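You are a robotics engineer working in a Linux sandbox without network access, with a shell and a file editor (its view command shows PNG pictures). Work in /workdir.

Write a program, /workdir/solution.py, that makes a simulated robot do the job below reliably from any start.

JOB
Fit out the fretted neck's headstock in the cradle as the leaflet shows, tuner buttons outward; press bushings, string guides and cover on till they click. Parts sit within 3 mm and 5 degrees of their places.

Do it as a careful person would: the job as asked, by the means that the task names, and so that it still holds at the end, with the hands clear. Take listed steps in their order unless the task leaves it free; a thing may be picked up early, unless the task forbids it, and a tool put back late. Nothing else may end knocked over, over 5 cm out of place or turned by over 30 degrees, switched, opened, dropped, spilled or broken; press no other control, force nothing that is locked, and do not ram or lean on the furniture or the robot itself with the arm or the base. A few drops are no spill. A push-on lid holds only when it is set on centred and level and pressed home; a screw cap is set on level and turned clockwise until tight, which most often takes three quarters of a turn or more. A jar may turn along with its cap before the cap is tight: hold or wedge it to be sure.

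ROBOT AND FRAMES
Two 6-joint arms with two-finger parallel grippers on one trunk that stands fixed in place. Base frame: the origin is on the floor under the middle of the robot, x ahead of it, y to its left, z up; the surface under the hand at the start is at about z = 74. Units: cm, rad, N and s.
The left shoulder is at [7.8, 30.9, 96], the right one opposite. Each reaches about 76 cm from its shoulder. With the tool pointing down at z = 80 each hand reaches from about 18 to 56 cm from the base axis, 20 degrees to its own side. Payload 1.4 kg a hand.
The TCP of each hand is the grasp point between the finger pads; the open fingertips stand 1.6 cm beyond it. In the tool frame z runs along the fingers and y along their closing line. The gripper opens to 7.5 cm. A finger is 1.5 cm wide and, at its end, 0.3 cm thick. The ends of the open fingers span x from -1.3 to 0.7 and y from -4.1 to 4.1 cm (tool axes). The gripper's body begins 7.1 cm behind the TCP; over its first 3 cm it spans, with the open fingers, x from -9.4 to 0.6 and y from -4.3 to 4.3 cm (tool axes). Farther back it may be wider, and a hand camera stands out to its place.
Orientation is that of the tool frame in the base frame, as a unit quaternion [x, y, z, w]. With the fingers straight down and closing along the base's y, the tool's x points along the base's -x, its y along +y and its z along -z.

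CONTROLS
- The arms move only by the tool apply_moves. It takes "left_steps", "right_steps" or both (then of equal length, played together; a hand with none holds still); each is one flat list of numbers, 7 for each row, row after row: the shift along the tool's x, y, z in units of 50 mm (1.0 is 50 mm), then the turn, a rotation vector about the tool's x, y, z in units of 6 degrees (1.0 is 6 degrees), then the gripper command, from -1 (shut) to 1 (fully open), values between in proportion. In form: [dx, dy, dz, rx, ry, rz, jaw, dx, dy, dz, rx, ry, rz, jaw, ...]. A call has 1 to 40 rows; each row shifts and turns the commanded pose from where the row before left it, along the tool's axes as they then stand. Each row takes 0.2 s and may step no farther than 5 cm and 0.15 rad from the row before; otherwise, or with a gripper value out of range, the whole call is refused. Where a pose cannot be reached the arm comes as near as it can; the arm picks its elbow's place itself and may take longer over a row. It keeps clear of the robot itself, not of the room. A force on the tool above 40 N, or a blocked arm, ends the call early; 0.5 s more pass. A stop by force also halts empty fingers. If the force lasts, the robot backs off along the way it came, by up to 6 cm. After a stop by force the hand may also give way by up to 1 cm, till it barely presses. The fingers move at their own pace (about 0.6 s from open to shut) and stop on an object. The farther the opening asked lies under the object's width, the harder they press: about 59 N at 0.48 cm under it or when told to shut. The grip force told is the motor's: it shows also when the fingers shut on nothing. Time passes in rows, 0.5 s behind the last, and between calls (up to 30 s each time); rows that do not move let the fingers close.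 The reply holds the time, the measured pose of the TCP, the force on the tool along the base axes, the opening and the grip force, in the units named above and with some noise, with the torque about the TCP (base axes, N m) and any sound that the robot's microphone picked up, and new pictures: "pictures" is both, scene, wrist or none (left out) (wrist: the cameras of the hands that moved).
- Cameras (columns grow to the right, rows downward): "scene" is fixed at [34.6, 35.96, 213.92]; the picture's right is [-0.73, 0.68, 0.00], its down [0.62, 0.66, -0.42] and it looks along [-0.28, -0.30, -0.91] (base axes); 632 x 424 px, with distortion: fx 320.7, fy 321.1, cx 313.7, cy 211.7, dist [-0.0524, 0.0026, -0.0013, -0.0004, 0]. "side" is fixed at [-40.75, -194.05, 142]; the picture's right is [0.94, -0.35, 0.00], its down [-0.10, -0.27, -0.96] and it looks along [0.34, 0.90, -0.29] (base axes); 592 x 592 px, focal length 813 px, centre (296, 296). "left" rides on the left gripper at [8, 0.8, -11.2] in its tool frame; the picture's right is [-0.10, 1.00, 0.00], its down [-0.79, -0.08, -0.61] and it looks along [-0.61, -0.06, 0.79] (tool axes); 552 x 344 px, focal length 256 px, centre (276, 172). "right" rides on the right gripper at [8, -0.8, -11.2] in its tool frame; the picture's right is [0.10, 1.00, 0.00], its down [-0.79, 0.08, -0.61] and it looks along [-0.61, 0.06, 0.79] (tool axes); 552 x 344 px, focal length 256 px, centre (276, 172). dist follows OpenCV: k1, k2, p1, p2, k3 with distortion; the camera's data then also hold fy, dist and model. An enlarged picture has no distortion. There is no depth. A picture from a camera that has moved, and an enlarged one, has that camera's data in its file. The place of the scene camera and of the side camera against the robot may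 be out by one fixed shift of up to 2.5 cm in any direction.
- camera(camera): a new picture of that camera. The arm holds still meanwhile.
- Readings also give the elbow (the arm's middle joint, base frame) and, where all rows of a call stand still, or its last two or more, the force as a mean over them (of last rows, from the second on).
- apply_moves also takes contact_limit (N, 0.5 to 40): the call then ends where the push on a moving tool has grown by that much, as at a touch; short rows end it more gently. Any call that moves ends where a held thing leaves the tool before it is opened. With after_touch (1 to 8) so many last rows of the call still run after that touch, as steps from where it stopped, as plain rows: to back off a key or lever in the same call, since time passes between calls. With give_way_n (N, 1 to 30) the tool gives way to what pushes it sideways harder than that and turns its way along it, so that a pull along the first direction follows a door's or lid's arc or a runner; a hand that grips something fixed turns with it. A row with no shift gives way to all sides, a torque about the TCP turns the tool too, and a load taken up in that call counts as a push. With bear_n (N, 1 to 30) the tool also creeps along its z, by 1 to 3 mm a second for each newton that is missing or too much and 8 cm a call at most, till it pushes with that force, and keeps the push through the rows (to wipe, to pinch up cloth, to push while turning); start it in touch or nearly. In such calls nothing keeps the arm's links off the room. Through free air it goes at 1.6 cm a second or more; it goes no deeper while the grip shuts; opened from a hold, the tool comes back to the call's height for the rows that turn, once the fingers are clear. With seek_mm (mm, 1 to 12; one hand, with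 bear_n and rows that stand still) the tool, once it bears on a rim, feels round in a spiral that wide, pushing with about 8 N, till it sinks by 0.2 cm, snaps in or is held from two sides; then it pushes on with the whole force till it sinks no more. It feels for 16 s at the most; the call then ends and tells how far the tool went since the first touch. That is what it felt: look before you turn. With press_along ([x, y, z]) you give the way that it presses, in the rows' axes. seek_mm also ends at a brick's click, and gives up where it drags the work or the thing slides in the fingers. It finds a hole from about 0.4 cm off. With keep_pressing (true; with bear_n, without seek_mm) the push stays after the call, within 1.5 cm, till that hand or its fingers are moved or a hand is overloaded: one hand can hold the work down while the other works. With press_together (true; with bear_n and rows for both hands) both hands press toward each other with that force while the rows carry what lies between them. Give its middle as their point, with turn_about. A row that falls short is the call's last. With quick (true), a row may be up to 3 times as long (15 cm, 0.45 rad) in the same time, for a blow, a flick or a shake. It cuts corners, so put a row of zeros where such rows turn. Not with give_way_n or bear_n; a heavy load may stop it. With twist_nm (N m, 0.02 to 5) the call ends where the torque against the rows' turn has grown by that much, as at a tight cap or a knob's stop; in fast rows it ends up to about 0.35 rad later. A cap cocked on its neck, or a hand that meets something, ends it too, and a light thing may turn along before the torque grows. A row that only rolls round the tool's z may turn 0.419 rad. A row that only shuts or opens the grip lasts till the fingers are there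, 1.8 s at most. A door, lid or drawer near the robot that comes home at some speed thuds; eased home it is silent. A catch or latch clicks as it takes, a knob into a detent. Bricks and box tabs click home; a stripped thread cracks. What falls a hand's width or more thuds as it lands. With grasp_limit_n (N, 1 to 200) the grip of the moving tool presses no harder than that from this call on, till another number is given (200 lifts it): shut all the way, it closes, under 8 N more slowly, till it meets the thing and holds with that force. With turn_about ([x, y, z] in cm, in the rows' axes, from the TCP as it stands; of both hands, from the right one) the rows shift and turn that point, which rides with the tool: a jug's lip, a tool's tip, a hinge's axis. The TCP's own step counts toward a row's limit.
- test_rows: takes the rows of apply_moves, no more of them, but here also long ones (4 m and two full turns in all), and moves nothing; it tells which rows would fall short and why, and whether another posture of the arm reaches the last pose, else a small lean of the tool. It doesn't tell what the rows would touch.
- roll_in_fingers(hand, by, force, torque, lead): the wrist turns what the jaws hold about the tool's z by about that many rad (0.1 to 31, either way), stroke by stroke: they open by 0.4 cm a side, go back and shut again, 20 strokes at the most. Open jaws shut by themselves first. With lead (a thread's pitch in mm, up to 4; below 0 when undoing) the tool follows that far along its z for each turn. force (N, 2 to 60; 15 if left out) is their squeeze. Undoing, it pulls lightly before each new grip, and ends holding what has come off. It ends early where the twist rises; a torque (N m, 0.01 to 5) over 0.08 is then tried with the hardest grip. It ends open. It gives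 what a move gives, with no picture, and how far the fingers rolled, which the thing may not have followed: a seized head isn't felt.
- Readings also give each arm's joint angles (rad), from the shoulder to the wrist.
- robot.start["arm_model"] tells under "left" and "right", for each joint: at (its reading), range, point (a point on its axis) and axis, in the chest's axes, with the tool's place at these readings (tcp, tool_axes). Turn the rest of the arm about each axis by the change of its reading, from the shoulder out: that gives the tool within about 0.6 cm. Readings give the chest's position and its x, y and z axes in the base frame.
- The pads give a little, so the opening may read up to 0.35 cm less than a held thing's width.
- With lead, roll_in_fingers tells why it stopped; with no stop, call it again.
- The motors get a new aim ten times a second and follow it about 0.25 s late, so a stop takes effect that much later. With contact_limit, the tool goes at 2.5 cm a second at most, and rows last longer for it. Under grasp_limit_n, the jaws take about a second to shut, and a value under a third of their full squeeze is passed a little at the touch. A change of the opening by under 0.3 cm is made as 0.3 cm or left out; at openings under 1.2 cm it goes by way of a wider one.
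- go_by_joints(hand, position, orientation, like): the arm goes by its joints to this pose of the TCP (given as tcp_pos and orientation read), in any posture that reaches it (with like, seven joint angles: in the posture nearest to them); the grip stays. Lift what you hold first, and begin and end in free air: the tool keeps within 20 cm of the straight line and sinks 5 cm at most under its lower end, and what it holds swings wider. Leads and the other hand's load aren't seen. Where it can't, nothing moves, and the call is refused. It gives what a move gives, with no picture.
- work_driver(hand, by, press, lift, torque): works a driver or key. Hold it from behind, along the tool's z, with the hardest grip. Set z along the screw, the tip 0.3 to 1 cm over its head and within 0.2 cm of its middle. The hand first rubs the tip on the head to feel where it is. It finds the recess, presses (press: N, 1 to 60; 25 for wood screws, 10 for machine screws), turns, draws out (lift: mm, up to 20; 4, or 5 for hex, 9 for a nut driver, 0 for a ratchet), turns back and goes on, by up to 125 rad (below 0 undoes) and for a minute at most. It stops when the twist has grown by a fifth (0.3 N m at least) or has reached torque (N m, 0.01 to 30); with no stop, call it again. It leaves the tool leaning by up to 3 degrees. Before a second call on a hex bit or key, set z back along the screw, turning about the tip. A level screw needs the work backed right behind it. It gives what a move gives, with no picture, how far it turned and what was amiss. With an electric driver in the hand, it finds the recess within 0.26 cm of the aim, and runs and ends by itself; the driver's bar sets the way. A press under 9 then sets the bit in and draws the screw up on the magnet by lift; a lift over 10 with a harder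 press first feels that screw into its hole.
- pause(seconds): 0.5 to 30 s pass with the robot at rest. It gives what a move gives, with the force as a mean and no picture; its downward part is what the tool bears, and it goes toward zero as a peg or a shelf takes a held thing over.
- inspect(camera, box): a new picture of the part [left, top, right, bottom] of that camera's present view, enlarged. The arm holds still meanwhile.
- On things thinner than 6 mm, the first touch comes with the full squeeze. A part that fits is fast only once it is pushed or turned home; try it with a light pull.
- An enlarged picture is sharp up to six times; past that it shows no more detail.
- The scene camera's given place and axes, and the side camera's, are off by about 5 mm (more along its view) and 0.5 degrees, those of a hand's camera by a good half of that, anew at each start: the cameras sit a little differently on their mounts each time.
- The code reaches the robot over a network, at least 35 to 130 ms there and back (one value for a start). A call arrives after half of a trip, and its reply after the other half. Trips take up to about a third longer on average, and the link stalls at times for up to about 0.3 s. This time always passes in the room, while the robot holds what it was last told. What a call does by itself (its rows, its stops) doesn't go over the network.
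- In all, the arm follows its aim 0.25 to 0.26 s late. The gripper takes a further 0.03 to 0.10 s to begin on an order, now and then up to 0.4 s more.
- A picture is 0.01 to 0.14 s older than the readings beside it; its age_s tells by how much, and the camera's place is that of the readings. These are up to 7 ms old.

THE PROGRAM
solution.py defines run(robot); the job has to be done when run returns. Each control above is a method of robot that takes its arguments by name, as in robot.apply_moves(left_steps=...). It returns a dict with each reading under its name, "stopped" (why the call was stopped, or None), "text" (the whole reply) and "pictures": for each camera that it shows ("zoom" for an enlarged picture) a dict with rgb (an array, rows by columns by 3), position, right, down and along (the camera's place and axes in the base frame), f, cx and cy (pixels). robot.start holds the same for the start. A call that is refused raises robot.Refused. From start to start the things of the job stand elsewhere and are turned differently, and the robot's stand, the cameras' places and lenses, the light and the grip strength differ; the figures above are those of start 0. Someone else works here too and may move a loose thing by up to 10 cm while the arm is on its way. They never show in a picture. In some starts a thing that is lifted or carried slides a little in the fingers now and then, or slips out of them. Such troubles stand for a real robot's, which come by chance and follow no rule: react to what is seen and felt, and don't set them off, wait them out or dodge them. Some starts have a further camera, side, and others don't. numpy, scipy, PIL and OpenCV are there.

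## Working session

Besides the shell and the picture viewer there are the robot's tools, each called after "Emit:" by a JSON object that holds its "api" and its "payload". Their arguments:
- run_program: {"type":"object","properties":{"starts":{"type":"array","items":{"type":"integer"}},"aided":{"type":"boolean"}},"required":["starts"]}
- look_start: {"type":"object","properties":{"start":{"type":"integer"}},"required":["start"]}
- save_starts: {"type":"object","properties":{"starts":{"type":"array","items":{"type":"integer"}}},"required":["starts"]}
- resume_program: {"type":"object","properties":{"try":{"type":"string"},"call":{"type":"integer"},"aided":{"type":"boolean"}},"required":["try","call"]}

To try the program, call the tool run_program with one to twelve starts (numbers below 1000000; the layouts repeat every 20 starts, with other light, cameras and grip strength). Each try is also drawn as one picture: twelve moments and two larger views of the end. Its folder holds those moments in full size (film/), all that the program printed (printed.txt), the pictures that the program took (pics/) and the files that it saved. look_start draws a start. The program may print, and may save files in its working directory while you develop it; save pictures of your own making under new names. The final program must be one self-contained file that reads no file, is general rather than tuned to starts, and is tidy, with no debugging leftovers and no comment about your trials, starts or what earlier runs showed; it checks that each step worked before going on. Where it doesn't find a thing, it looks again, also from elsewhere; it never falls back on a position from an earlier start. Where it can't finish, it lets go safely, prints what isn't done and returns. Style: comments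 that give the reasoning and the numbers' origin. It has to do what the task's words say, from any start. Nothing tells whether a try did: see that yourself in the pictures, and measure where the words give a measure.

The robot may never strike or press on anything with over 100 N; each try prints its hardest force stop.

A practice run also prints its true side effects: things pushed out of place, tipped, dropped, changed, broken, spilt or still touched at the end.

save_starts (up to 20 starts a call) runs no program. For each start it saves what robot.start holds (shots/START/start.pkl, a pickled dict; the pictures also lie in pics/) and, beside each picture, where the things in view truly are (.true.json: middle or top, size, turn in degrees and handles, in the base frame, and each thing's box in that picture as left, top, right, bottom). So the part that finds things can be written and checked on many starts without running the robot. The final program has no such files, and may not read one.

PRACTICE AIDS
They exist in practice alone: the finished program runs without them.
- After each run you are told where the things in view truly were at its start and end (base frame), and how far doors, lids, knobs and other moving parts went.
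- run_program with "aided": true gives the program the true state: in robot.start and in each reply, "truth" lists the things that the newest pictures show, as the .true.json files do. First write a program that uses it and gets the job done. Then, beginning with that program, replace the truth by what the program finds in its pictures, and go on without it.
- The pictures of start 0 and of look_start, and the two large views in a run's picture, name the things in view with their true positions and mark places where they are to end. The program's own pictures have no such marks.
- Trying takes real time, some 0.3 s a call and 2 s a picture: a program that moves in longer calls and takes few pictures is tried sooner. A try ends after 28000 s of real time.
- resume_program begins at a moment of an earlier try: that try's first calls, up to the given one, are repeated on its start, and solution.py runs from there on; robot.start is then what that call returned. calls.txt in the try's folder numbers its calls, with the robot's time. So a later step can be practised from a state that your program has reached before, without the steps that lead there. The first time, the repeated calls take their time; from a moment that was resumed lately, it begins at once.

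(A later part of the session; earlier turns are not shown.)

```bash
cd /workdir && cat src/7_survey.py && sed -n '/^class Fit/,$p' src/3_vision.py
```

```text
def lying(T, sideways, turn):
    """Covariance of a large thing that lies flat on the bench."""
    return doubt(T, np.zeros(3), sideways, 0.03, 0.05 * DEG, turn)


class Survey:
    """Finds the cradle, the neck and the small parts, and finds them again when they have moved."""

    # A third to a half of what a true part of each kind explains at the least.
    LEAST_WORTH = {TUNER: 7.0, BUSHING: 2.5, GUIDE: 0.3, COVER: 4.5, NUT: 4.5}

    def __init__(self, scene):
        self.scene, self.rounds = scene, 0

    # --- large things

    def locate(self, view, kind, middle, reach, yaws, height=BENCH_Z):
        """The fit of a large thing, sought by the edges round its origin in a square of the bench; or None."""
        back, found = inv(view.arm.camera), []
        screens = [screen for screen in self.scene.screens(view) if screen[0] is not kind.shape]
        steps = np.linspace(-reach, reach, 2 + int(reach / 3))
        for place in np.stack(np.meshgrid(steps, steps), -1).reshape(-1, 2) + middle[:2]:
            for yaw in yaws:
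                T = back @ at(*place, height, yaw)
                origin = view.project(T[:3, 3])
                if not view.inside(origin):
                    continue
                points, normals = view.edges(kind.shape, T, screens)
                near = norm(points, axis=1) < 12
                if near.sum() > 40:
                    cells = int(4 * view.f / T[2, 3] / 2)
                    score = view.votes(view.edge_maps(2), normals[near], view.project(apply(T, points[near])), cells, 2)
                    found.append((score.max() / np.sqrt(near.sum()), at(*on_level(view, origin + peak(score, 2), height), yaw)))
        best = (0.55, None)
        for _, P in sorted(found, key=lambda entry: -entry[0])[:5]:
            fit = Fit(view, kind.shape, back @ P, doubt(P, np.zeros(3), 0.6, 0.8, 3 * DEG, 3 * DEG), screens)
            # Long straight edges match anywhere along them: only a thing's telling end proves it.
            whole = view.inside(view.project(apply(fit.T, ring(5, 1.5, sides=8)))).all()
            if fit.count > 80 and whole and fit.support > best[0]:
                best = (fit.support, fit)
        return best[1]

    def enter(self, view, kind, fit, thing=None):
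        """Takes a large thing into the filter: flat on the bench, unless it is found again clearly otherwise."""
        T = view.arm.camera @ fit.T
        if thing and (T[2, 3] > BENCH_Z + 0.8 or angle(T[:3, 2], UP) > 3 * DEG):
            thing.put(T, doubt(T, np.zeros(3), 5, 3, 10 * DEG, 10 * DEG))
        else:
            T = at(*on_level(view, view.project(fit.T[:3, 3]), BENCH_Z), bearing(T[:, 0]))
            thing = thing or Thing(self.scene.belief, kind, T, np.zeros((6, 6)))
            thing.put(T, lying(T, 5, 10 * DEG))
        self.scene.accept(view, thing, fit)
        return thing

    def find_fixtures(self):
        """Looks from high above, close to the shoulders, where nothing stands in the way."""
        scene = self.scene
        for arm in scene.arms:
            scene.travel(arm, raised(scene.ready(arm), 3), within=2)
            for opening in (arm.OPEN, 1.2):
                arm.grip(opening)
                scene.measure(scene.picture(arm, arm.tool[:3, 3], 2.5 + opening / 2.5), Fingers(arm))
        for inward, pitch in ((35, 22), (25, 0), (45, 30), (15, 15), (45, 10), (25, 35)):
            for arm in scene.arms[::-1]:
                heading = -inward * DEG * np.sign(arm.foot[1])
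                place = np.r_[arm.foot[:2], 101] + 24 * np.array([np.cos(heading), np.sin(heading), 0])
                scene.travel(arm, pose(tool_axes(heading, pitch * DEG), place), within=2)
                view = scene.picture(arm, apply(arm.camera, 30 * UP), 30)
                for thing in scene.things:
                    scene.measure(view, thing)
                # Both lie across the bench before the robot, the neck on the near side.
                if not scene.cradle and (fit := self.locate(view, CRADLE, (50, 2), 18, np.array([84, 90, 96]) * DEG)):
                    scene.cradle = self.enter(view, CRADLE, fit)
                if not scene.neck and (fit := self.locate(view, NECK, (36, -7), 20, np.arange(78, 103, 6) * DEG)):
                    scene.neck = self.enter(view, NECK, fit)
            if scene.cradle and scene.neck:
                return
        raise Setback('the cradle and the neck were not both found')

    def seek(self, kind, T, thing=None):
        """Looks from several sides for a large thing that lies within some 10 cm of this pose; or None."""
        scene, yaws = self.scene, bearing(T[:, 0]) + np.arange(-24, 25, 6) * DEG
        for heading, slope in ((None, 25), (-50 * DEG, 35), (50 * DEG, 35)):
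            view = scene.look_at(T[:3, 3], 18, scene.free_arms, 38, slope * DEG, heading)
            for other in (scene.cradle, scene.neck):
                if other is not thing and other.holder not in scene.arms:
                    scene.measure(view, other)
            for height in (0, 3, 6) if kind is NECK else [0]:           # on the bench, in the cradle, on the posts
                if fit := self.locate(view, kind, T[:3, 3], 11, yaws, BENCH_Z + height):
                    return self.enter(view, kind, fit, thing)
        return None

    def follow_up(self, thing):
        """Makes sure that a large loose thing is where it was, or else finds it again."""
        scene = self.scene
        view = scene.look_at(thing.pose[:3, 3], 11, scene.free_arms, 32, 25 * DEG)
        scene.measure(view, scene.cradle)
        fit = scene.fit(view, thing)
        if fit.support > 0.6 and fit.surprise < 5:
            scene.accept(view, thing, fit)
        elif self.seek(thing.kind, thing.pose, thing):
            for turn in (-50 * DEG, 50 * DEG):
                view = scene.look_at(thing.pose[:3, 3], 11, scene.free_arms, 32, 45 * DEG, turn)
                for other in (scene.cradle, thing):
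                    scene.measure(view, other)

    def calibrate(self):
        """Each arm looks at the large things in several postures, which shows its errors."""
        scene = self.scene
        for arm in scene.arms[::-1]:
            scene.park(scene.other(arm))
            for thing, slope, turn in ((scene.cradle, 35, 0), (scene.neck, 10, 0), (scene.neck, 50, 50),
                                       (scene.cradle, 50, -50), (scene.cradle, 45, 50)):
                point = thing.T[:3, 3] + UP
                with contextlib.suppress(Setback):
                    view = scene.look_at(point, 9, [arm], 30, slope * DEG, bearing(point - arm.foot) + turn * DEG)
                    for other in scene.things:
                        scene.measure(view, other)
        scene.block = self.seek(BLOCK, scene.cradle.T @ at(BLOCK_X, BLOCK_Y, 0), scene.block)

    # --- small parts

    def take_in(self, view, point):
        """The part that a close picture shows at this point, entered in the filter; or None."""
        scene = self.scene
        for thing in scene.things:
            if norm(thing.place - point) < thing.shape.radius + 6:
                scene.measure(view, thing)
        found = Evidence(scene, view).identify(point)
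        if not found:
            return None
        worth, kind, T, fit, level = found
        if worth < self.LEAST_WORTH[kind] or fit.support < 1.45 * kind.support or scene.shown(view, kind.shape, T) < 0.55:
            return None
        part = scene.add(kind, T, doubt(T, kind.balance, 2, *((0.04, 1.5 * DEG) if level else (0.3, 12 * DEG)), 30 * DEG))
        scene.accept(view, part, fit)
        return part

    def confirm(self, arm, part, closely=False):
        """Measures a part between the fingers that are about to take it, and makes sure that it is still there."""
        scene, point = self.scene, part.place
        if part is scene.neck:                        # its sides look the same all along: the other hand checks the headstock
            views = [scene.watching(scene.other(arm), apply(part.pose, UP), 9), scene.picture(arm, point, 8)]
        else:
            views = [scene.picture(arm, point, 4.5 if closely else max(2.6, part.shape.radius + 0.5))]
        if closely:
            part.loosen(doubt(part.T, part.kind.balance, 0.15, 0.02, 0.3 * DEG, 2 * DEG / part.shape.radius))
        for view in views:
            for thing in [Fingers(view.arm)] + scene.things:
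                if thing is not part and norm(apply(thing.pose, thing.shape.middle) - point) < thing.shape.radius + 6:
                    scene.measure(view, thing)
            there = scene.measure(view, part)
            if closely and part is not scene.neck:
                evidence = Evidence(scene, view, part)
                other = evidence.identify(point)
                there = there and not (other and other[0] > 1.15 * evidence.trial(part.kind, part.pose)[0] + 1)
            if not there:
                scene.lose(part)
                raise Setback(f'the {part.kind.name} is not where it was', point)

    def sound(self, seat, part, views):
        """Tries a part at each height in its seat, and where it was last seen.  Takes the best fit and returns its support."""
        scene, left = self.scene, inv(seat.base.pose) @ part.pose
        rests = [raised(seat.T, height) for height in np.linspace(0, seat.travel, 2 + int(seat.travel / 0.3))]
        tries = [(T, 0.06, 1.5 * DEG, 0) for T in rests] + [(left, 0.1, 2 * DEG, 0), (left, 0.25, 10 * DEG, 0.06)]
        best = (-np.inf,)
        for T, sideways, tilt, handicap in tries[:1] if seat.clicked else tries:
            covariance = doubt(T, np.zeros(3), sideways, 0.12, *np.array([tilt, max(tilt, 3 * DEG)]) * min(1, 10 / part.shape.radius))
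            part.put(T, covariance, seat.base)
            fits = [scene.fit(view, part) for view in views]
            support = sum(fit.support * fit.count for fit in fits) / max(sum(fit.count for fit in fits), 30)
            if support - handicap > best[0]:
                best = (support - handicap, T, covariance)
        part.put(*best[1:], seat.base)
        if best[0] > part.kind.support:
            for view in views:
                scene.measure(view, part)
        return best[0]

    def scan(self, view):
        """Forgets the loose parts that a picture does not bear out, and looks closely at all that it leaves unexplained."""
        scene = self.scene
        for thing in scene.things:
            loose = thing in scene.parts and thing.holder is None
            if scene.measure(view, thing) is False and loose and scene.shown(view, thing.shape, thing.pose, thing) > 0.7:
                scene.lose(thing)
        tried = []
        while len(tried) < 14:
            spots = [p for p in Evidence(scene, view).spots() if sum(norm(p - q) < 1.2 for q in tried) < 2]
            if not spots:
                return
            tried.append(spots[0])
            if not self.take_in(scene.picture(view.arm, spots[0], 4.5), spots[0]):
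                tried.append(spots[0])

    def tiles(self):
        """Middles of patches that cover the open part of the bench, in a winding order."""
        xs, ys = np.linspace(BENCH_X[1] - 7, -15, 5), np.linspace(BENCH_Y[0] + 6, BENCH_Y[1] - 5, 3)
        grid = [(x, y, 0) for i, x in enumerate(xs) for y in ys[::(-1) ** i] if x > -8 or y > 0]
        return apply(self.scene.cradle.T, grid)

    def search(self, done):
        """Scans patch after patch until done() holds; each round looks from another side."""
        scene = self.scene
        heading, slope = [(None, 22), (70 * DEG, 35), (-70 * DEG, 35), (None, 5)][self.rounds % 4]
        for point in self.tiles():
            if done():
                return True
            with contextlib.suppress(Setback):
                self.scan(scene.look_at(point, 8, scene.free_arms, 34, slope * DEG, heading))
        self.rounds += 1
        return done()
class Fit:
    """A shape brought onto a picture's edges, from an expected pose with a covariance of its twist."""

    def __init__(self, view, shape, expected, covariance, screens=()):
        self.view, self.shape, self.screens = view, shape, screens
        self.expected, self.covariance = expected, covariance
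        self.T, self.support, self.count = expected, 0.0, 0
        points, normals = view.edges(shape, expected, screens)
        if len(points) < 12:
            return
        self.slack = self.model_error(points)
        self.covariance = covariance + self.slack
        J = view.motion(expected, points)[1]
        spread = np.sqrt(np.einsum('nij,jk,nik->n', J, self.covariance, J).mean())
        reaches = [2.5, 2, 1.5, 1.2, 1.2]
        if spread > 2.5:
            cell = int(np.clip(spread / 7, 2, 6))
            self.T = self.sweep(points, normals, J, spread, cell)
            reaches = [2 * cell, 1.5 * cell, 1.5 * cell, cell + 1, 3] + reaches
        self.settle(reaches)

    def model_error(self, points):
        """Covariance for what no number of edge points averages out: shading, blur, size errors.

        A third of a pixel plus 0.1 mm sideways; turn and distance follow from that over the extent."""
        middle = points.mean(0)
        extent = max(np.sqrt(((points - middle) ** 2).sum(1).mean()), 0.3)
        eye = inv(self.expected)[:3, 3]
        distance = norm(middle - eye)
        blur = 0.01 + 0.3 * distance / self.view.f
        A = adjoint(pose(swing(UP, middle - eye), middle))
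        sigma = np.array([0.7, 0.7, distance / extent, 1.5 / extent, 1.5 / extent, 1 / extent]) * blur
        return (A * sigma ** 2) @ A.T

    def sweep(self, points, normals, J, spread, cell):
        """Best shift of the whole outline, tried for the likeliest changes of its form."""
        values, vectors = np.linalg.eigh(self.covariance)
        root = vectors * np.sqrt(np.maximum(values, 0))
        mean = J.mean(0) @ root
        _, sizes, modes = np.linalg.svd(((J @ root) - mean).reshape(-1, 6) / np.sqrt(len(J)), full_matrices=False)
        grids = [np.linspace(-2.2, 2.2, 2 * n + 1) if n else [0.0]
                 for n in np.minimum((1.2 * sizes[:3] / cell).astype(int), [4, 2, 1])]
        cells = int(min(3 * spread, 100) / cell) + 1
        shifts = np.stack(np.meshgrid(*[np.arange(-cells, cells + 1) * cell] * 2), -1)
        stiffness = np.linalg.inv(mean @ mean.T + cell ** 2 * np.eye(2))
        odds = np.einsum('...i,ij,...j', shifts, stiffness, shifts)
        best = (-np.inf, None)
        for amounts in np.stack(np.meshgrid(*grids), -1).reshape(-1, 3):
            moved = (J @ root - mean) @ (amounts @ modes[:3])
            pixels = self.view.project(apply(self.expected, points)) + moved
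            score = self.view.votes(self.view.edge_maps(cell), normals, pixels, cells, cell) / len(points)
            score -= 0.004 * (odds + amounts @ amounts)
            if score.max() > best[0]:
                best = (score.max(), moved + shifts.reshape(-1, 2)[score.argmax()])
        goal, T = self.view.project(apply(self.expected, points)) + best[1], self.expected
        for _ in range(3):
            pixels, J = self.view.motion(T, points)
            J = J.reshape(-1, 6)
            T = self.step(T, J.T @ J * 0.1, J.T @ (goal - pixels).ravel() * 0.1)
        return T

    def step(self, T, information, pull):
        x = untwist(inv(self.expected) @ T)
        gain = np.linalg.solve(np.eye(6) + self.covariance @ information, self.covariance)
        return self.expected @ twist(gain @ (pull + information @ x))

    def settle(self, reaches):
        for i, reach in enumerate(reaches):
            if i in (0, len(reaches) - 4):
                points, normals = self.view.edges(self.shape, self.T, self.screens)
                if len(points) < 12:
                    return
            pixels, J = self.view.motion(self.T, points)
            offset, clear = self.view.search(pixels, normals, reach)
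            J = np.einsum('ni,nij->nj', normals, J)
            weight = clear / (1 + (offset / (0.7 * reach)) ** 2) ** 2
            self.information, self.pull = J.T @ (J * weight[:, None]), J.T @ (weight * offset)
            if i < len(reaches) - 1:
                self.T = self.step(self.T, self.information, self.pull)
        self.pixels, self.match = np.clip(pixels, 0, self.view.size - 1), clear * np.exp(-0.5 * (offset / 1.1) ** 2)
        self.count, self.support = len(points), self.match.mean()
        x = untwist(inv(self.expected) @ self.T)
        self.surprise = np.sqrt(x @ np.linalg.solve(self.covariance, x))
```

```bash
cd /workdir && cat src/2_shapes.py | sed -n 1,281p; cat dev/lg.sh; cat dev/hooks2.py | head -120
```

```text
# ----------------------------------------------------------------------------------- shapes

class Solid:
    """A convex body.  If it has a finish, its outline is looked for in pictures."""

    def __init__(self, corners, finish=None):
        self.corners, self.finish = np.asarray(corners, float), finish
        planes = ConvexHull(self.corners).equations
        planes = planes[np.unique(planes.round(3), axis=0, return_index=True)[1]]
        self.normals, self.offsets = planes[:, :3], planes[:, 3]
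        self.middle = (self.corners.min(0) + self.corners.max(0)) / 2
        self.radius = norm(self.corners - self.middle, axis=1).max()

    def distance(self, points):
        """Never more than the true distance; negative inside."""
        return (points @ self.normals.T + self.offsets).max(1)

    def hides(self, points, eye, grow):
        """Which points have this body, grown by that much, between them and the eye."""
        hidden = np.zeros(len(points), bool)
        rays, toward = points - eye, self.middle - eye
        miss = toward @ toward - (rays @ toward) ** 2 / (rays * rays).sum(1)
        near = np.flatnonzero(miss < (self.radius + abs(grow)) ** 2)
        if len(near):
            start = points[near] @ self.normals.T + self.offsets - grow
            slope = self.normals @ eye + self.offsets - grow - start
            cross = -start / np.where(slope == 0, 1e-12, slope)
            enter = np.where(slope < 0, cross, 0).max(1, initial=0)
            hidden[near] = enter < np.where(slope >= 0, cross, 1).min(1, initial=1)
        return hidden

    def skin(self):
        """Points along the edges, close enough that no finger slips between them."""
        step = np.clip(self.radius / 5, 0.25, 2.0)
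        faces = self.corners[ConvexHull(self.corners).simplices]
        ends = np.concatenate([faces[:, [0, 1]], faces[:, [1, 2]], faces[:, [2, 0]]])
        points = np.vstack([np.linspace(a, b, 2 + int(norm(b - a) / step)) for a, b in ends])
        return points[np.unique((points / step).round(), axis=0, return_index=True)[1]]


class Shape:
    """Convex solids, and the creases on them that show as edges (n x 2 x 3)."""

    def __init__(self, solids, creases=()):
        self.solids = list(solids)
        ends = np.concatenate([np.zeros((0, 2, 3)), *creases]).reshape(-1, 3)
        self.creases = np.arange(len(ends)).reshape(-1, 2)
        self.corners = np.vstack([ends] + [s.corners for s in self.solids])
        self.middle = (self.corners.min(0) + self.corners.max(0)) / 2
        self.radius = norm(self.corners - self.middle, axis=1).max()

    def skin(self):
        return np.vstack([s.skin() for s in self.solids])

    def distance(self, points, limit):
        """Least distance of the points from this shape, up to the limit."""
        for solid in self.solids:
            near = points[((points - solid.middle) ** 2).sum(1) < (solid.radius + max(limit, 0)) ** 2]
            if len(near):
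                limit = min(limit, solid.distance(near).min())
        return limit


def gap(a, pose_a, b, pose_b, limit):
    """Room between two shapes, up to the limit."""
    T = inv(pose_b) @ pose_a
    if norm(apply(T, a.middle) - b.middle) > a.radius + b.radius + limit:
        return limit
    limit = b.distance(apply(T, a.skin), limit)
    return a.distance(apply(inv(T), b.skin), limit)


def ring(radius, z, x=0.0, y=0.0, sides=24):
    a = np.arange(sides) * 2 * np.pi / sides
    return np.c_[x + radius * np.cos(a), y + radius * np.sin(a), np.full(sides, z)]


def lathe(*profile, sides=24):
    return np.vstack([ring(r, z, sides=sides) for r, z in profile])


def box(xs, ys, zs, rounding=0.0):
    corners = np.array([[x, y, z] for x in xs for y in ys for z in zs], float)
    if not rounding:
        return corners
    octant = np.array([[1, 0, 0], [0, 1, 0], [0, 0, 1], [1, 1, 0], [1, 0, 1], [0, 1, 1], [1, 1, 1]])
    octant = octant / norm(octant, axis=1)[:, None] - 1
    return np.vstack([c + rounding * octant * np.sign(c - corners.mean(0)) for c in corners])


def level(outline, z):
    return np.c_[np.asarray(outline, float), np.full(len(outline), z)]


def oblong(xs, ys, z):
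    return level([(xs[0], ys[0]), (xs[1], ys[0]), (xs[1], ys[1]), (xs[0], ys[1])], z)


def line(points):
    points = np.asarray(points, float)
    return np.stack([points[:-1], points[1:]], 1)


def loop(points):
    return line(np.vstack([points, points[:1]]))


def span(middle, half):
    return middle - half, middle + half


# All sizes below are measured from close-up pictures of the parts.  The frames of the cradle and
# of the neck have their origin under the middle pair of posts, with x toward the headstock's tip.
BENCH_Z = 74.0
PITCH, ROW = 3.8, 2.4
POSTS = [(i * PITCH, j * ROW) for j in (-1, 1) for i in (-1, 0, 1)]

BOARD_TOP, BOARD_HALF, BOARD_END, BOARD_LENGTH = 1.97, 6.62, 9.69, 69.05
PLATE_TOP, PLATE_BACK, PLATE_FRONT, PLATE_HALF, POCKET_HALF = 2.33, -6.78, 7.18, 6.18, 1.08
SADDLE_BACK, SADDLE_FRONT, SADDLE_GAP, SADDLE_HALF, SADDLE_TOP = -55.36, -49.3, 2.77, 4.61, 4.37
TUNER_HALF, TUNER_HEIGHT = 0.97, 1.07


def cradle_shape():
    board_x, board_y = (BOARD_END - BOARD_LENGTH, BOARD_END), span(0, BOARD_HALF)
    plate_x, plate_y, plate_z = (PLATE_BACK, PLATE_FRONT), span(0, PLATE_HALF), (BOARD_TOP, PLATE_TOP)
    saddle_x, floor = (SADDLE_BACK, SADDLE_FRONT), BOARD_TOP + TUNER_HEIGHT
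    # The plate is a lattice of bars round the pockets, so that their floors count as seen.
    cuts_x = np.r_[PLATE_BACK, np.ravel([span(i * PITCH, POCKET_HALF) for i in (-1, 0, 1)]), PLATE_FRONT]
    cuts_y = np.r_[-PLATE_HALF, span(-ROW, POCKET_HALF), span(ROW, POCKET_HALF), PLATE_HALF]
    solids = [box(board_x, board_y, (0, BOARD_TOP)), box(saddle_x, span(0, SADDLE_GAP), (BOARD_TOP, floor))]
    solids += [box(xs, plate_y, plate_z) for xs in cuts_x.reshape(-1, 2)]
    solids += [box(plate_x, ys, plate_z) for ys in cuts_y.reshape(-1, 2)]
    creases = [loop(oblong(span(x, POCKET_HALF), span(y, POCKET_HALF), z)) for x, y in POSTS for z in plate_z]
    creases += [loop(oblong(plate_x, plate_y, z)) for z in plate_z]
    creases += [loop(oblong(board_x, board_y, BOARD_TOP)), loop(oblong(saddle_x, span(0, SADDLE_GAP), floor))]
    for side in (-1, 1):
        inner, lip, outer = side * SADDLE_GAP, side * (SADDLE_GAP + 0.5), side * SADDLE_HALF
        solids.append(np.vstack([box(saddle_x, (inner, outer), (BOARD_TOP, SADDLE_TOP - 0.5)),
                                 oblong(saddle_x, (lip, outer), SADDLE_TOP)]))
        creases += [loop(oblong(saddle_x, (lip, outer), SADDLE_TOP)),
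                    loop(oblong(saddle_x, (inner, outer), BOARD_TOP))]
    return Shape(map(Solid, solids), creases)


BLOCK_X, BLOCK_Y, BLOCK_TOP = 19.2, -1.4, 1.32        # its usual place by the cradle
BLOCK_HALF_X, BLOCK_HALF_Y = 5.2, 7.83
PEG_X, PEG_STEP_X, PEG_Y, PEG_STEP_Y, PEG_RADIUS, PEG_TOP = -0.21, 3.2, 5.48, 3.5, 0.26, 2.19
RAIL_X, RAIL_Y, RAIL_HALF, RAIL_GAP, RAIL_TOP = 1.8, -5.34, 1.61, 0.51, 1.54


def block_shape():
    xs, ys = span(0, BLOCK_HALF_X), span(0, BLOCK_HALF_Y)
    peg = lathe((PEG_RADIUS, BLOCK_TOP), (PEG_RADIUS, PEG_TOP - 0.1), (PEG_RADIUS / 2, PEG_TOP), sides=12)
    solids = [Solid(box(xs, ys, (0, BLOCK_TOP)))]
    solids += [Solid(peg + [PEG_X + i * PEG_STEP_X, PEG_Y - j * PEG_STEP_Y, 0], 'wood')
               for i in (0, 1) for j in (0, 1, 2)]
    solids += [Solid(box(span(RAIL_X, RAIL_HALF), span(y, 0.12), (BLOCK_TOP, RAIL_TOP)), 'wood')
               for y in span(RAIL_Y, RAIL_GAP)]
    holes = [loop(ring(0.25, BLOCK_TOP, PEG_X - PEG_STEP_X, PEG_Y - j * PEG_STEP_Y, 12)) for j in (0, 1)]
    return Shape(solids, [loop(oblong(xs, ys, BLOCK_TOP))] + holes)


HEAD_TOP, HOLE_RADIUS = 1.36, 0.5
GUIDE_X, GUIDE_Y, GUIDE_HOLE = -1.9, 1.2, 0.23
RECESS_X, RECESS_HALF_X, RECESS_HALF_Y = -5.3, 1.16, 0.49
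RAMP_FOOT, RAMP_KNEE, RAMP_TOP = -7.21, -8.49, 2.29
SLOT_X, SLOT_HALF, SLOT_FLOOR = -9.3, 0.34, 1.87
FRETBOARD_TOP, NECK_HALF, HEEL_X, HEEL_HALF = 2.41, 2.13, -56.25, 2.81
HEAD_OUTLINE = [(-7.51, 2.31), (-5.64, 4.00), (5.89, 3.68), (6.50, 0.99), (7.86, -1.20),
                (5.29, -3.67), (-5.68, -3.96), (-7.50, -2.30)]


def neck_shape():
    across, (back, front) = span(0, NECK_HALF), span(SLOT_X, SLOT_HALF)
    board = [(back, NECK_HALF), (HEEL_X, HEEL_HALF), (HEEL_X, -HEEL_HALF), (back, -NECK_HALF)]
    solids = [np.vstack([level(HEAD_OUTLINE, 0), level(HEAD_OUTLINE, HEAD_TOP)]),
              np.vstack([box((front, RAMP_FOOT), across, (0, HEAD_TOP)), oblong((front, RAMP_KNEE), across, RAMP_TOP)]),
              box((back, front), across, (0, SLOT_FLOOR)),
              np.vstack([level(board, 0.8), level(board, FRETBOARD_TOP)]),
              box((HEEL_X, HEEL_X + 8), span(0, HEEL_HALF - 0.1), (0, 0.8))]
    creases = [loop(ring(HOLE_RADIUS, HEAD_TOP, x, y)) for x, y in POSTS]
    creases += [loop(ring(GUIDE_HOLE, HEAD_TOP, GUIDE_X, y, 16)) for y in span(0, GUIDE_Y)]
    creases += [loop(oblong(span(RECESS_X, RECESS_HALF_X), span(0, RECESS_HALF_Y), HEAD_TOP)),
                line(level(HEAD_OUTLINE, HEAD_TOP)), loop(level(board, FRETBOARD_TOP)),
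                loop(oblong((front, RAMP_KNEE), across, RAMP_TOP))]
    creases += [line([(x, -NECK_HALF, z), (x, NECK_HALF, z)])
                for x, z in ((back, SLOT_FLOOR), (front, SLOT_FLOOR), (RAMP_FOOT, HEAD_TOP))]
    return Shape(map(Solid, solids), creases)


COLLAR_RADIUS, COLLAR_TOP, POST_RADIUS, POST_KNEE, POST_TIP, POST_TOP = 0.46, 1.53, 0.29, 3.51, 0.22, 3.77
SHAFT_RADIUS, SHAFT_Z, BUTTON_HALF, BUTTON_NEAR, BUTTON_FAR, BUTTON_THICK = 0.19, 0.79, 0.9, 2.2, 3.39, 0.28


def tuner_shape():
    """A machine head: origin under the post, button toward +y."""
    shaft = lathe((SHAFT_RADIUS, TUNER_HALF - 0.05), (SHAFT_RADIUS, BUTTON_NEAR + 0.1), sides=12)
    return Shape([
        Solid(box(span(0, TUNER_HALF), span(0, TUNER_HALF), (0, TUNER_HEIGHT), 0.12), 'gold'),
        Solid(lathe((COLLAR_RADIUS, TUNER_HEIGHT - 0.05), (COLLAR_RADIUS, COLLAR_TOP - 0.1),
                    (POST_RADIUS, COLLAR_TOP), sides=16), 'gold'),
        Solid(lathe((POST_RADIUS, COLLAR_TOP - 0.05), (POST_RADIUS, POST_KNEE), (POST_TIP, POST_TOP)), 'steel'),
        Solid(shaft[:, [0, 2, 1]] + SHAFT_Z * UP, 'gold'),
        Solid(box(span(0, BUTTON_HALF), (BUTTON_NEAR, BUTTON_FAR), span(SHAFT_Z, BUTTON_THICK), 0.25), 'pale')])


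SLEEVE_RADIUS, SLEEVE_TOP, FLANGE_RADIUS, FLANGE_KNEE = 0.46, 0.75, 0.72, 1.09
BUSHING_RIM, BUSHING_TOP, BORE_RADIUS = 0.63, 1.23, 0.32


def bushing_shape():
    return Shape([Solid(lathe((SLEEVE_RADIUS - 0.05, 0), (SLEEVE_RADIUS, 0.07), (SLEEVE_RADIUS, SLEEVE_TOP + 0.05)), 'gold'),
                  Solid(lathe((FLANGE_RADIUS, SLEEVE_TOP), (FLANGE_RADIUS, FLANGE_KNEE),
                              (BUSHING_RIM, BUSHING_TOP), sides=32), 'gold')],
                 [loop(ring(BORE_RADIUS, z)) for z in (0, BUSHING_TOP)] + [loop(ring(BUSHING_RIM, BUSHING_TOP))])


PIN_RADIUS, PIN_TOP, STEP_RADIUS, STEP_TOP = 0.19, 0.78, 0.38, 1.08
KNOB_RADIUS, KNOB_KNEE, KNOB_RIM, KNOB_TOP = 0.59, 1.58, 0.42, 1.7


def guide_shape():
    return Shape([Solid(lathe((PIN_RADIUS / 2, 0), (PIN_RADIUS, 0.15), (PIN_RADIUS, PIN_TOP + 0.05), sides=16), 'steel'),
                  Solid(lathe((STEP_RADIUS, PIN_TOP), (STEP_RADIUS, STEP_TOP + 0.05)), 'steel'),
                  Solid(lathe((KNOB_RADIUS, STEP_TOP), (KNOB_RADIUS, KNOB_KNEE), (KNOB_RIM, KNOB_TOP), sides=32), 'steel')],
                 [loop(ring(KNOB_RIM, KNOB_TOP)), loop(ring(KNOB_RADIUS, KNOB_KNEE))])


TAB_HALF_X, TAB_HALF_Y, TAB_TOP, COVER_HALF_X, COVER_HALF_Y, COVER_TOP = 1.12, 0.39, 0.67, 1.7, 0.94, 1.2


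def cover_shape():
    layers = []
    for inset, z in ((0, TAB_TOP), (0, COVER_TOP - 0.17), (0.05, COVER_TOP - 0.05), (0.17, COVER_TOP)):
        disc = ring(COVER_HALF_Y - inset, z, sides=32)
        layers += [disc[disc[:, 0] * side > -0.01] + [side * (COVER_HALF_X - COVER_HALF_Y), 0, 0] for side in (-1, 1)]
    return Shape([Solid(box(span(0, TAB_HALF_X), span(0, TAB_HALF_Y), (0, TAB_TOP + 0.05), 0.05), 'pale'),
                  Solid(np.vstack(layers), 'pale')])


NUT_HALF_X, NUT_HALF_Y, NUT_TOP, GROOVE_STEP = 0.3, 2.15, 1.11, 0.7


def nut_shape():
    xs, ys = span(0, NUT_HALF_X), span(0, NUT_HALF_Y)
    grooves = [line([(x, i * GROOVE_STEP + side * 0.05, NUT_TOP) for x in xs]) for i in np.arange(6) - 2.5 for side in (-1, 1)]
    return Shape([Solid(box(xs, ys, (0, NUT_TOP)), 'pale')], [loop(oblong(xs, ys, NUT_TOP))] + grooves)


# A finger's cross-sections from the tip back: tool z, x of the back and front edges, and y of the
# inner and outer faces, counted from half the opening.
FINGER = [(1.6, -0.4, 0.62, -0.02, 0.286), (-1.16, -2.9, 0.65, 0.07, 0.763), (-3.5, -5.05, 0.66, 0.23, 1.73),
          (-7.1, -9.4, 0.66, 0.3, 3.2)]
TIP_Z, TIP_BACK, TIP_FRONT = FINGER[0][:3]


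def finger_shape(side):
    """One finger; its creases are the edges that outline it in its own hand's camera."""
    cuts = np.array([oblong((back, front), (side * inner, side * outer), z) for z, back, front, inner, outer in FINGER])
    creases = [line(cuts[0, :3]), line(cuts[:3, 0]), line(cuts[:3, 2])]
    return Shape([Solid(cuts[i:i + 2].reshape(-1, 3)) for i in range(len(cuts) - 1)], creases)


FINGERS = {side: finger_shape(side) for side in (-1, 1)}
# The gripper's body, its motor and the camera on its stalk, each 0.6 cm larger than it is.
HAND_BODY = Shape(map(Solid, [box((-10, 1.2), span(0, 5.6), (-10.7, -6.6)), box((-8.2, -0.6), span(0, 3.8), (-18, -10)),
                              box((-1, 10.6), span(0, 2.6), (-14.5, -9.6))]))
GRIPPER = Shape(HAND_BODY.solids[:1])
# What stands round the cradle, in its frame, each 1 cm larger than it is: the window sill that
# overhangs the heel end, the leaflet on its stand, and the wall.
ROOM = Shape(map(Solid, [box((-75, -17.8), (-30, -6.2), (18.5, 25.5)),
                         np.vstack([oblong((-14.5, 30), (-30, -10), 0), oblong((-14.5, 30), (-30, -20), 30)]),
                         box((-75, 50), (-40, -24.5), (0, 60))]))
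BENCH_X, BENCH_Y = (-62.0, 33.0), (-10.8, 25.8)       # the part of the top that is open from above
# The robot's own platform and mast (lowest and highest corners in the base frame), and how far it keeps
# the middles of the gripper's body and of the camera from them.
TRUNK, TRUNK_GAPS = np.array([[(-14, -44, 80), (13, 44, 89.5)], [(-8, -5, 89), (3, 5, 150)]]), np.array([9.7, 6.0])

#!/bin/bash
# lg.sh folder from-pattern [lines] [exclude-pattern]
awk -v p="$2" '$0 ~ p {f=1} f' /workdir/runs/$1/log.txt | grep -v "TEXT taken\|TEXT stops so far\|CHECKPOINT\|TEXT heard: snap" | grep -v "${4:-XXXX}" | sed 's/ sd \[[^]]*\]//; s/TRUTH.*//; s/ cpu[0-9]*//; s/  */ /g; s/\[c[0-9]* \(p[0-9]*\)\]/\1/; s/\[ /[/g; s/ turn 0.0//; s/machine head/MH/g' | cut -c1-150 | head -${3:-100}


# ======================================================================= handling hooks
def wrap(cls, name, before=None, after=None):
    inner = getattr(cls, name)

    def outer(self, *a, **k):
        if before:
            before(self, *a, **k)
        r = inner(self, *a, **k)
        if after:
            after(r, self, *a, **k)
        return r
    setattr(cls, name, outer)


def tool_text(T):
    return '%s lean%.0f' % (T[:3, 3].round(2), np.arccos(-T[2, 2]) / DEG)


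def miss_text(seat, part):
    T = inv(seat.pose) @ part.pose
    s, h, t, u = seat.miss(part)
    A = adjoint(inv(part.pose)) @ (part.sensitivity() - seat.base.sensitivity())
    sd = np.sqrt(np.diag(A @ part.belief.P @ A.T))
    return 'xy %s h %.3f tilt %.1f turn %.1f sd %s' % ((seat.pose[:3, :3] @ T[:3, 3])[:2].round(3), h, t / DEG, u / DEG, (sd * [1, 1, 1, 57, 57, 57]).round(3))


def truth_near(point, name=None):
    t = DEV.get('reply', {}).get('truth')
    t = t['things'] if isinstance(t, dict) else (t or [])
    t = [x for x in t if name is None or name in x['name']]
    if not t:
        return ''
    x = min(t, key=lambda x: norm(np.array(x['centre']) - point))
    return 'TRUTH %s %s yaw %s tilt %s' % (x['name'], x['centre'], x.get('yaw'), x.get('tilt'))


wrap(Planner, 'plan', after=lambda w, s, *a: log('PLAN', w.part.kind.name, w.part.place.round(1), w.arm.side, 'cost %.1f hold %d yaw %.0f pitch %.0f open %.1f' % (
    w.cost, w.part.kind.holds.index(w.hold) if w.hold in w.part.kind.holds else -1, w.yaw / DEG, w.pitch / DEG, w.opening), 'seat' if w.goal[0] else 'STOPOVER', w.goal[1][:3, 3].round(1)))
wrap(Survey, 'confirm', after=lambda r, s, arm, part, closely=False: log('  confirm', part.place.round(2), 'in tool', apply(inv(arm.tool), part.place).round(2), truth_near(part.place)))
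wrap(Arm, 'grip', after=lambda r, s, o, **k: log('  grip', s.side, '%.2f -> %.2f' % (o, s.width)))
wrap(Hands, 'check_held', after=lambda r, s, arm, view=None: view is None and log('  held', apply(arm.held.T, arm.held.hold.point).round(2), 'tilt %.1f' % (angle(arm.held.pose[:3, 2], UP) / DEG)))
wrap(Hands, 'observe', after=lambda r, s, w, seat: log('  observe', miss_text(seat, w.held), truth_near(w.held.place)))
wrap(Survey, 'sound', after=lambda r, s, seat, part, views: log('  sound', seat.kind.name, seat.T[:2, 3].round(1), '%.2f' % r, miss_text(seat, part), truth_near(part.place)))
wrap(Job, 'review', before=lambda s, kind: log('REVIEW', kind and kind.name), after=lambda r, s, kind: log('  seats', ''.join('D' if x.done else 'w' if x.part else '-' for x in s.seats)))
wrap(Survey, 'follow_up', after=lambda r, s, t: log('  follow_up', t.kind.name, t.pose[:3, 3].round(2)))
wrap(Halt, '__init__', before=lambda s, *a: log('HALT', *a))
_measure = Scene.measure


def measure_hook(self, view, thing):
    r = _measure(self, view, thing)
    if r is False:
        f = self.fit(view, thing)
        note(view, 'FAILED %s s%.2f n%d z%.1f' % (thing.kind.name, f.support, f.count, f.surprise))
        if view is DEV['view'] and DEV['img'] is not None:
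            draw(DEV['img'], view, f.shape, f.T, f.screens, (255, 0, 0), 5)
        if thing.holder:
            log('      failed', thing.kind.name, view.arm.side, 's%.2f n%d z%.1f' % (f.support, f.count, f.surprise))
    return r


Scene.measure = measure_hook
wrap(Hands, 'watch', after=lambda r, s, w, marks: log('  watch from', s.scene.other(w).camera[:3, 3].round(1), 'worker eye', w.camera[:3, 3].round(1), tool_text(w.tool)))
wrap(Hands, 'let_go', before=lambda s, arm, base=None: log('  let go'))
wrap(Hands, 'press', before=lambda s, seat, f: log('PRESS', seat.kind.name), after=lambda r, s, seat, f: log('  pressed', r.side, seat.clicked))
wrap(Hands, 'insert', before=lambda s, arm, seat, goal: log('INSERT', seat.kind.name, seat.T[:3, 3].round(1)))
wrap(Job, 'check', after=lambda r, s, seat: log('CHECK', seat.kind.name, 'done' if seat.done else 'not yet'))
wrap(Job, 'recover', before=lambda s, place, kind: log('RECOVER', place))
wrap(Setback, '__init__', before=lambda s, *a: log('SETBACK', *a))


def q_before(s, *a, **k):
    DEV['q'], DEV['tool'], DEV['c0'] = s.q.copy(), s.tool.copy(), DEV['calls']


def moved(s):
    return 'got %s tcp %s in %d' % (((s.q - DEV['q']) * 1000).round(1), (s.tool[:3, 3] - DEV['tool'][:3, 3]).round(3), DEV['calls'] - DEV['c0'])


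def creep_before(s, wanted, *a):
    q_before(s)
    DEV['want'] = wanted()


wrap(Arm, 'creep', creep_before, lambda r, s, wanted, *a: r and log('    creep', (DEV['want'] * 1000).round(1), moved(s), 'left', (wanted() * 1000).round(1)))
wrap(Arm, 'push', q_before, lambda r, s, change, force, point, wiggle=0: log('    push', force, wiggle, (change * 1000).round(1), moved(s)))
wrap(Arm, 'bear', q_before, lambda r, s, force, point: log('    bear', force, moved(s), 'F', s.reply[s.side + '_contact_force'], 'clicks', s.clicks))
wrap(Arm, 'move', q_before, lambda r, s, T, *a, **k: log('    move', s.side, tool_text(T), 'miss', (s.tool[:3, 3] - T[:3, 3]).round(2), 'in', DEV['calls'] - DEV['c0']))


def checkpoint(job, *a):
    flush_overlay()
    if os.path.isdir('snap'):
        os.makedirs('ck', exist_ok=True)
        dump(job, 'ck/%04d.pkl' % DEV['calls'])
        log('CHECKPOINT', DEV['calls'], 'time', DEV.get('reply', {}).get('time_s'))


wrap(Job, 'advance', before=checkpoint)
```

```bash
cd /workdir && grep -n "SETBACK\|HALT" runs/021_start11/log.txt | cut -c1-140 | head -40; dev/lg.sh 021_start11 "PLAN string guide" 70 "failed"
```

```text
204:[c392 p143 cpu48] SETBACK the left arm fell short
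209:[c402 p146 cpu49] SETBACK the machine head is not where it was [19.922  5.44  74.792]
275:[c492 p172 cpu56] SETBACK the machine head is not where it was [44.178 -1.409 76.626]
629:[c1088 p375 cpu89] HALT the left arm: stopped in row 4 (left hand): the arm was blocked (hand on something outside); the commanded pose 
744:[c1176 p391 cpu94] SETBACK the string guide is not where it was [27.709 11.847 74.59 ]
1098:[c1491 p465 cpu106] SETBACK the fingers missed the string guide [17.943 29.057 74.626]
1113:[c1518 p468 cpu107] SETBACK the left arm fell short
1170:[c1575 p481 cpu112] SETBACK the fingers missed the string guide [17.957 29.019 74.605]
1185:[c1602 p484 cpu113] SETBACK the left arm fell short
1240:[c1657 p496 cpu118] SETBACK the fingers missed the string guide [17.953 29.045 74.717]
1309:[c1736 p512 cpu123] SETBACK the fingers missed the string guide [17.973 28.985 74.609]
1324:[c1763 p515 cpu124] SETBACK the left arm fell short
1328:[c1769 p515 cpu124] SETBACK the left arm fell short
1333:[c1788 p515 cpu125] SETBACK the left arm fell short
1388:[c1843 p527 cpu129] SETBACK the fingers missed the string guide [17.959 29.02  74.604]
1455:[c1921 p543 cpu135] SETBACK the fingers missed the string guide [17.958 29.055 74.601]
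1524:[c2001 p559 cpu142] SETBACK the fingers missed the string guide [17.833 29.497 74.695]
1539:[c2029 p562 cpu144] SETBACK the left arm fell short
1575:[c2089 p586 cpu158] SETBACK the string guide is not where it was [18.437 -8.618 74.59 ]
p383 PLAN string guide [20.8 28.9 74.6] left cost 18.1 hold 0 yaw 40 pitch -25 open 2.2 STOPOVER [28.5 13.1 74.6]
p383 grip left 2.20 -> 2.18
p383 move left [21.12 29.12 79.81] lean25 miss [-0.14 0.32 -0.03] in 1
p384 confirm [20.79 28.89 74.6 ] in tool [-1.84 -0.37 4.88] 
p384 move left [21.12 29.15 77.21] lean25 miss [0.7 0.42 -0.1 ] in 4
p385 confirm [20.8 28.88 74.6 ] in tool [0.03 0.12 2.77] 
p385 move left [21.13 29.14 75.87] lean25 miss [-0.19 0.2 -0.06] in 1
p386 confirm [20.8 28.87 74.61] in tool [-0.06 -0.27 1.24] 
p386 creep [0. -2.8 0. 1.8 -15.1 3.1] got [-23.7 12.6 -8.1 6.4 -23.7 -3.4] tcp [0.137 0.019 0.016] in 8 left [0. 1.1 0. 4.1 -11.8 2.2]
p387 confirm [20.8 28.88 74.61] in tool [-0.08 -0.15 1.29] 
p387 creep [0. -0.9 0. 1.5 -8.8 1.8] got [-29.6 17.3 -7.8 8.2 -34.2 -1.1] tcp [0.07 -0.05 0.025] in 8 left [0. 0.1 0. 1.7 -1.9 0.3]
p388 confirm [20.8 28.89 74.61] in tool [-0.16 -0.03 1.3 ] 
p388 grip left 0.00 -> 1.03
p388 move left [21.11 29.36 77.3 ] lean28 miss [-0.15 -0.01 0.01] in 1
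p389 held [-0.2 0. 1.08] tilt 87.7
p389 move left [27.96 12.18 77.65] lean26 miss [0.19 0.03 -0.14] in 2
p390 held [-0.17 0.01 1.01] tilt 89.9
p390 move left [27.96 12.18 75.92] lean26 miss [-0.11 0.05 -0.1 ] in 4
p390 push 0.5 0 [0.1 18.2 0.2 -18.4 -0. 0.1] got [-5.8 12.5 -1.8 -5.1 -24.1 -2.4] tcp [-0.008 -0.161 -0.016] in 5
p390 let go
p390 grip left 1.83 -> 1.85
p390 move left [27.88 12.07 78.54] lean28 miss [-0.02 0.02 -0.16] in 1
p390 PLAN string guide [27.7 11.8 74.6] right cost 7.4 hold 0 yaw 60 pitch 15 open 2.2 STOPOVER [28.6 5.5 74.2]
p390 grip right 2.20 -> 2.24
p391 SETBACK the string guide is not where it was [27.709 11.847 74.59 ]
p391 RECOVER [27.709 11.847 74.59 ]
p391 move right [27.8 11.59 83.27] lean15 miss [-0.02 -0.2 -0.72] in 1
p392 follow_up block [42.73 21.39 74.02]
p392 REVIEW string guide
p394 sound string guide [-1.9 -1.2] 0.26 xy [0.322 -0.08 ] h 0.208 tilt 13.2 
p394 sound string guide [-1.9 1.2] 0.12 xy [0. 0.] h 0.000 tilt 0.0 
p394 seats DDDDDDDDDDDDD----
p396 take_in [23.7 18.2 74.8] TAKEN string guide w4.3 s0.60 tilt89 lev1 shown0.90
p397 take_in [44.8 -2.8 79.2] refused nothing
p397 PLAN string guide [23.5 18.5 74.6] left cost 8.7 hold 0 yaw -57 pitch -25 open 2.2 STOPOVER [27.7 13.1 74.2]
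p397 grip left 2.20 -> 2.24
p398 confirm [23.53 18.49 74.59] in tool [-1.69 0.29 4.57] 
p398 move left [23.82 18.04 77.2 ] lean25 miss [-0.14 -0.05 -0.06] in 1
p399 confirm [23.54 18.49 74.59] in tool [-0.59 0.2 2.56] 
p399 move left [23.84 18.05 75.86] lean25 miss [-0.21 0.16 -0.06] in 1
p400 confirm [23.53 18.48 74.6 ] in tool [-0.23 0.06 1.21] 
p400 creep [0. -7.2 0. -4.2 -0.2 -0.1] got [-6. -4.6 0.7 -4. -13.9 -1.4] tcp [0.038 -0.146 0.009] in 8 left [0. -3.8 0. -1. 5.4 -1.2]
p401 confirm [23.54 18.48 74.59] in tool [-0.07 0.2 1.3 ] 
p401 creep [0. -2.7 0. -1.1 9.9 -2.2] got [-1.2 -2.8 -0.1 0.2 8. -0.6] tcp [0.161 0.104 0.076] in 5 left [0. -0.2 0. -1.5 -0.6 0.1]
p402 confirm [23.54 18.49 74.59] in tool [-0.04 0.06 1.36] 
p402 grip left 0.00 -> 1.03
p402 move left [23.74 17.95 77.34] lean25 miss [-0.02 -0.1 -0.45] in 1
p403 held [-0.08 0.01 1.26] tilt 83.3
p403 move left [27.89 11.77 77.88] lean11 miss [-0.21 0.11 -0.27] in 4
p404 held [-0.05 0.02 1.23] tilt 69.3
p404 move left [27.89 11.75 76.2 ] lean10 miss [-0.22 0.12 -0.23] in 4
p404 push 0.5 0 [0.1 10.3 1.7 -11.9 -0. 0.1] got [-0.9 0.8 1.7 0.3 -4.2 0.9] tcp [-0.08 0.057 -0.027] in 5
p404 let go
p404 grip left 1.83 -> 1.85
p404 move left [27.49 11.85 78.52] lean10 miss [-0.27 0.1 -0.31] in 1
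p404 PLAN string guide [27.5 12.2 74.6] right cost 3.8 hold 0 yaw 100 pitch 35 open 2.2 seat [-1.9 -1.2 0.6]
p404 grip right 2.20 -> 2.24
p405 confirm [27.22 12.29 74.62] in tool [2.78 0.41 4.86] 
p405 move right [27.23 11.82 77.36] lean35 miss [0.05 0.04 0.13] in 1
p406 confirm [27.15 12.25 74.63] in tool [1.24 0.13 2.57] 
p406 move right [27.17 11.78 75.97] lean35 miss [-0.01 -0.25 -0.05] in 1
p407 confirm [27.16 12.21 74.63] in tool [0.14 -0.09 1.42] 
p407 creep [0. 0.2 0. -10.1 -2.3 -0.5] got [-0.6 -0.1 -1.6 0.5 -2.1 0.1] tcp [0.008 0.051 0.049] in 8 left [0. 0.9 0. -8.6 -1.1 -0.6]
p408 confirm [27.17 12.18 74.64] in tool [0.23 -0.11 1.38] 
p408 creep [0. -0.5 0. -6.1 1.2 -0.9] got [2. 0.5 -1.3 -3.9 6.4 -0.9] tcp [0.099 0.123 0.04 ] in 4 left [0. -0.9 0. 0.8 -0.3 0.1]
p409 confirm [27.15 12.17 74.64] in tool [0.33 0.04 1.34] 
p409 grip right 0.00 -> 1.03
p409 move right [27.21 11.69 77.45] lean35 miss [-0.03 -0.02 -0.36] in 1
p410 held [0.36 0. 1.24] tilt 63.9
p410 INSERT string guide [-1.9 -1.2 0.6]
```

```bash
cd /workdir && sed -n '1040,1125p' runs/021_start11/log.txt | grep -v "TEXT taken\|CHECKPOINT" | sed 's/ cpu[0-9]*//; s/  */ /g' | cut -c1-200 | grep -v "failed" | tail -62
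```

```text
[c1462 p462] move left [18.59 29.46 75.74] lean40 miss [-0.04 0.06 0.42] in 1
[c1463 p463] confirm [17.93 29.04 74.62] in tool [-0.52 -0.47 1.58] TRUTH string guide [19.4, 29.4, 74.6] yaw 92.0 tilt 90
[c1464 p463] TEXT stops so far: 1
[c1465 p463] TEXT stops so far: 1
[c1466 p463] TEXT stops so far: 1
[c1467 p463] TEXT stops so far: 1
[c1468 p463] TEXT stops so far: 1
[c1469 p463] TEXT stops so far: 1
[c1470 p463] TEXT stops so far: 1
[c1471 p463] TEXT stops so far: 1
[c1471 p463] creep [ 0. 9.1 0. -16.8 -4.4 1.1] got [-6.9 2.4 -4. 4.9 -6.8 -0.6] tcp [ 0.044 -0.02 0.027] in 8 left [ 0. 11.3 0. -17.1 -2.5 0.7]
[c1472 p464] confirm [17.94 29.06 74.62] in tool [-0.51 -0.39 1.6 ] TRUTH string guide [19.4, 29.4, 74.6] yaw 92.0 tilt 90
[c1473 p464] TEXT stops so far: 1
[c1474 p464] TEXT stops so far: 1
[c1475 p464] TEXT stops so far: 1
[c1476 p464] TEXT stops so far: 1
[c1477 p464] TEXT stops so far: 1
[c1478 p464] TEXT stops so far: 1
[c1479 p464] TEXT stops so far: 1
[c1480 p464] TEXT stops so far: 1
[c1480 p464] creep [ 0. 10. 0. -16.5 -0.6 0.3] got [ 0.2 7.3 -11.1 15.5 -1.1 1.2] tcp [ 0.034 -0.016 0.132] in 8 left [ 0. 14.3 0. -21.3 0.4 0.1]
[c1481 p465] confirm [17.94 29.06 74.63] in tool [-0.59 -0.39 1.7 ] TRUTH string guide [19.4, 29.4, 74.6] yaw 92.0 tilt 90
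[c1482 p465] TEXT stops so far: 1
[c1483 p465] TEXT stops so far: 1
[c1484 p465] TEXT stops so far: 1
[c1485 p465] TEXT stops so far: 1
[c1486 p465] TEXT stops so far: 1
[c1487 p465] TEXT stops so far: 1
[c1488 p465] TEXT stops so far: 1
[c1489 p465] TEXT stops so far: 1
[c1489 p465] creep [ 0. 14. 0. -21.3 -0.7 0.4] got [ -4.9 34.2 -48.5 68.1 -2.8 1.1] tcp [0.159 0.023 0.548] in 8 left [ 0. 32.2 0. -40.2 -1.2 0.7]
[c1490 p465] TEXT stops so far: 1
[c1490 p465] grip left 0.00 -> 0.00
[c1491 p465] TEXT stops so far: 1
[c1491 p465] grip left 2.70 -> 2.71
[c1491 p465] SETBACK the fingers missed the string guide [17.943 29.057 74.626]
[c1491 p465] RECOVER [17.943 29.057 74.626]
[c1492 p465] TEXT stops so far: 1
[c1493 p465] TEXT stops so far: 1
[c1493 p465] move left [18.7 29.59 79.85] lean45 miss [-0.25 0.01 -0.21] in 1
[c1494 p465] TEXT stops so far: 1
[c1496 p465] TEXT stops so far: 1
[c1497 p466] follow_up block [42.8 21.41 74.01]
[c1497 p466] REVIEW string guide
[c1499 p466] TEXT stops so far: 1
[c1502 p467] TEXT stops so far: 1
[c1503 p468] sound string guide [-1.9 1.2] 0.15 xy [-0. 0.] h 0.260 tilt 0.0 turn 0.0 sd [0.06 0.06 0.12 1.492 1.492 0. ] TRUTH tuner bushing [40.4, 1.7, 78.3] yaw 6.0 tilt 0
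[c1503 p468] seats DDDDDDDDDDDDDD---
[c1517 p468] TEXT left hand out of reach, approached as far as the arm can: row 11 (row 11: the arm would meet the robot's body; short by 0.4 cm and 0.0 rad) / stops so far: 1
[c1518 p468] TEXT stops so far: 1
[c1518 p468] SETBACK the left arm fell short
[c1522 p468] TEXT stops so far: 1
[c1523 p468] TEXT stops so far: 1
[c1524 p468] TEXT stops so far: 1
[c1526 p470] take_in [19. 34.4 74.8] refused nut w9.3 s0.48 tilt90 lev1 shown1.00
[c1528 p470] TEXT stops so far: 1
[c1531 p471] TEXT stops so far: 1
[c1534 p472] TEXT stops so far: 1
[c1536 p474] take_in [18.1 28.7 74.8] TAKEN string guide w1.5 s0.36 tilt91 lev1 shown1.00
[c1537 p475] take_in [17.7 33.9 74.8] refused cover w7.2 s0.33 tilt3 lev1 shown1.00
[c1538 p476] take_in [16.8 23. 74.8] refused string guide w1.4 s0.27 tilt93 lev1 shown0.73
[c1538 p476] PLAN string guide [17.9 28.9 74.6] left cost 22.1 hold 1 yaw 3 pitch -40 open 2.7 STOPOVER [28.1 13.2 74.6]
```

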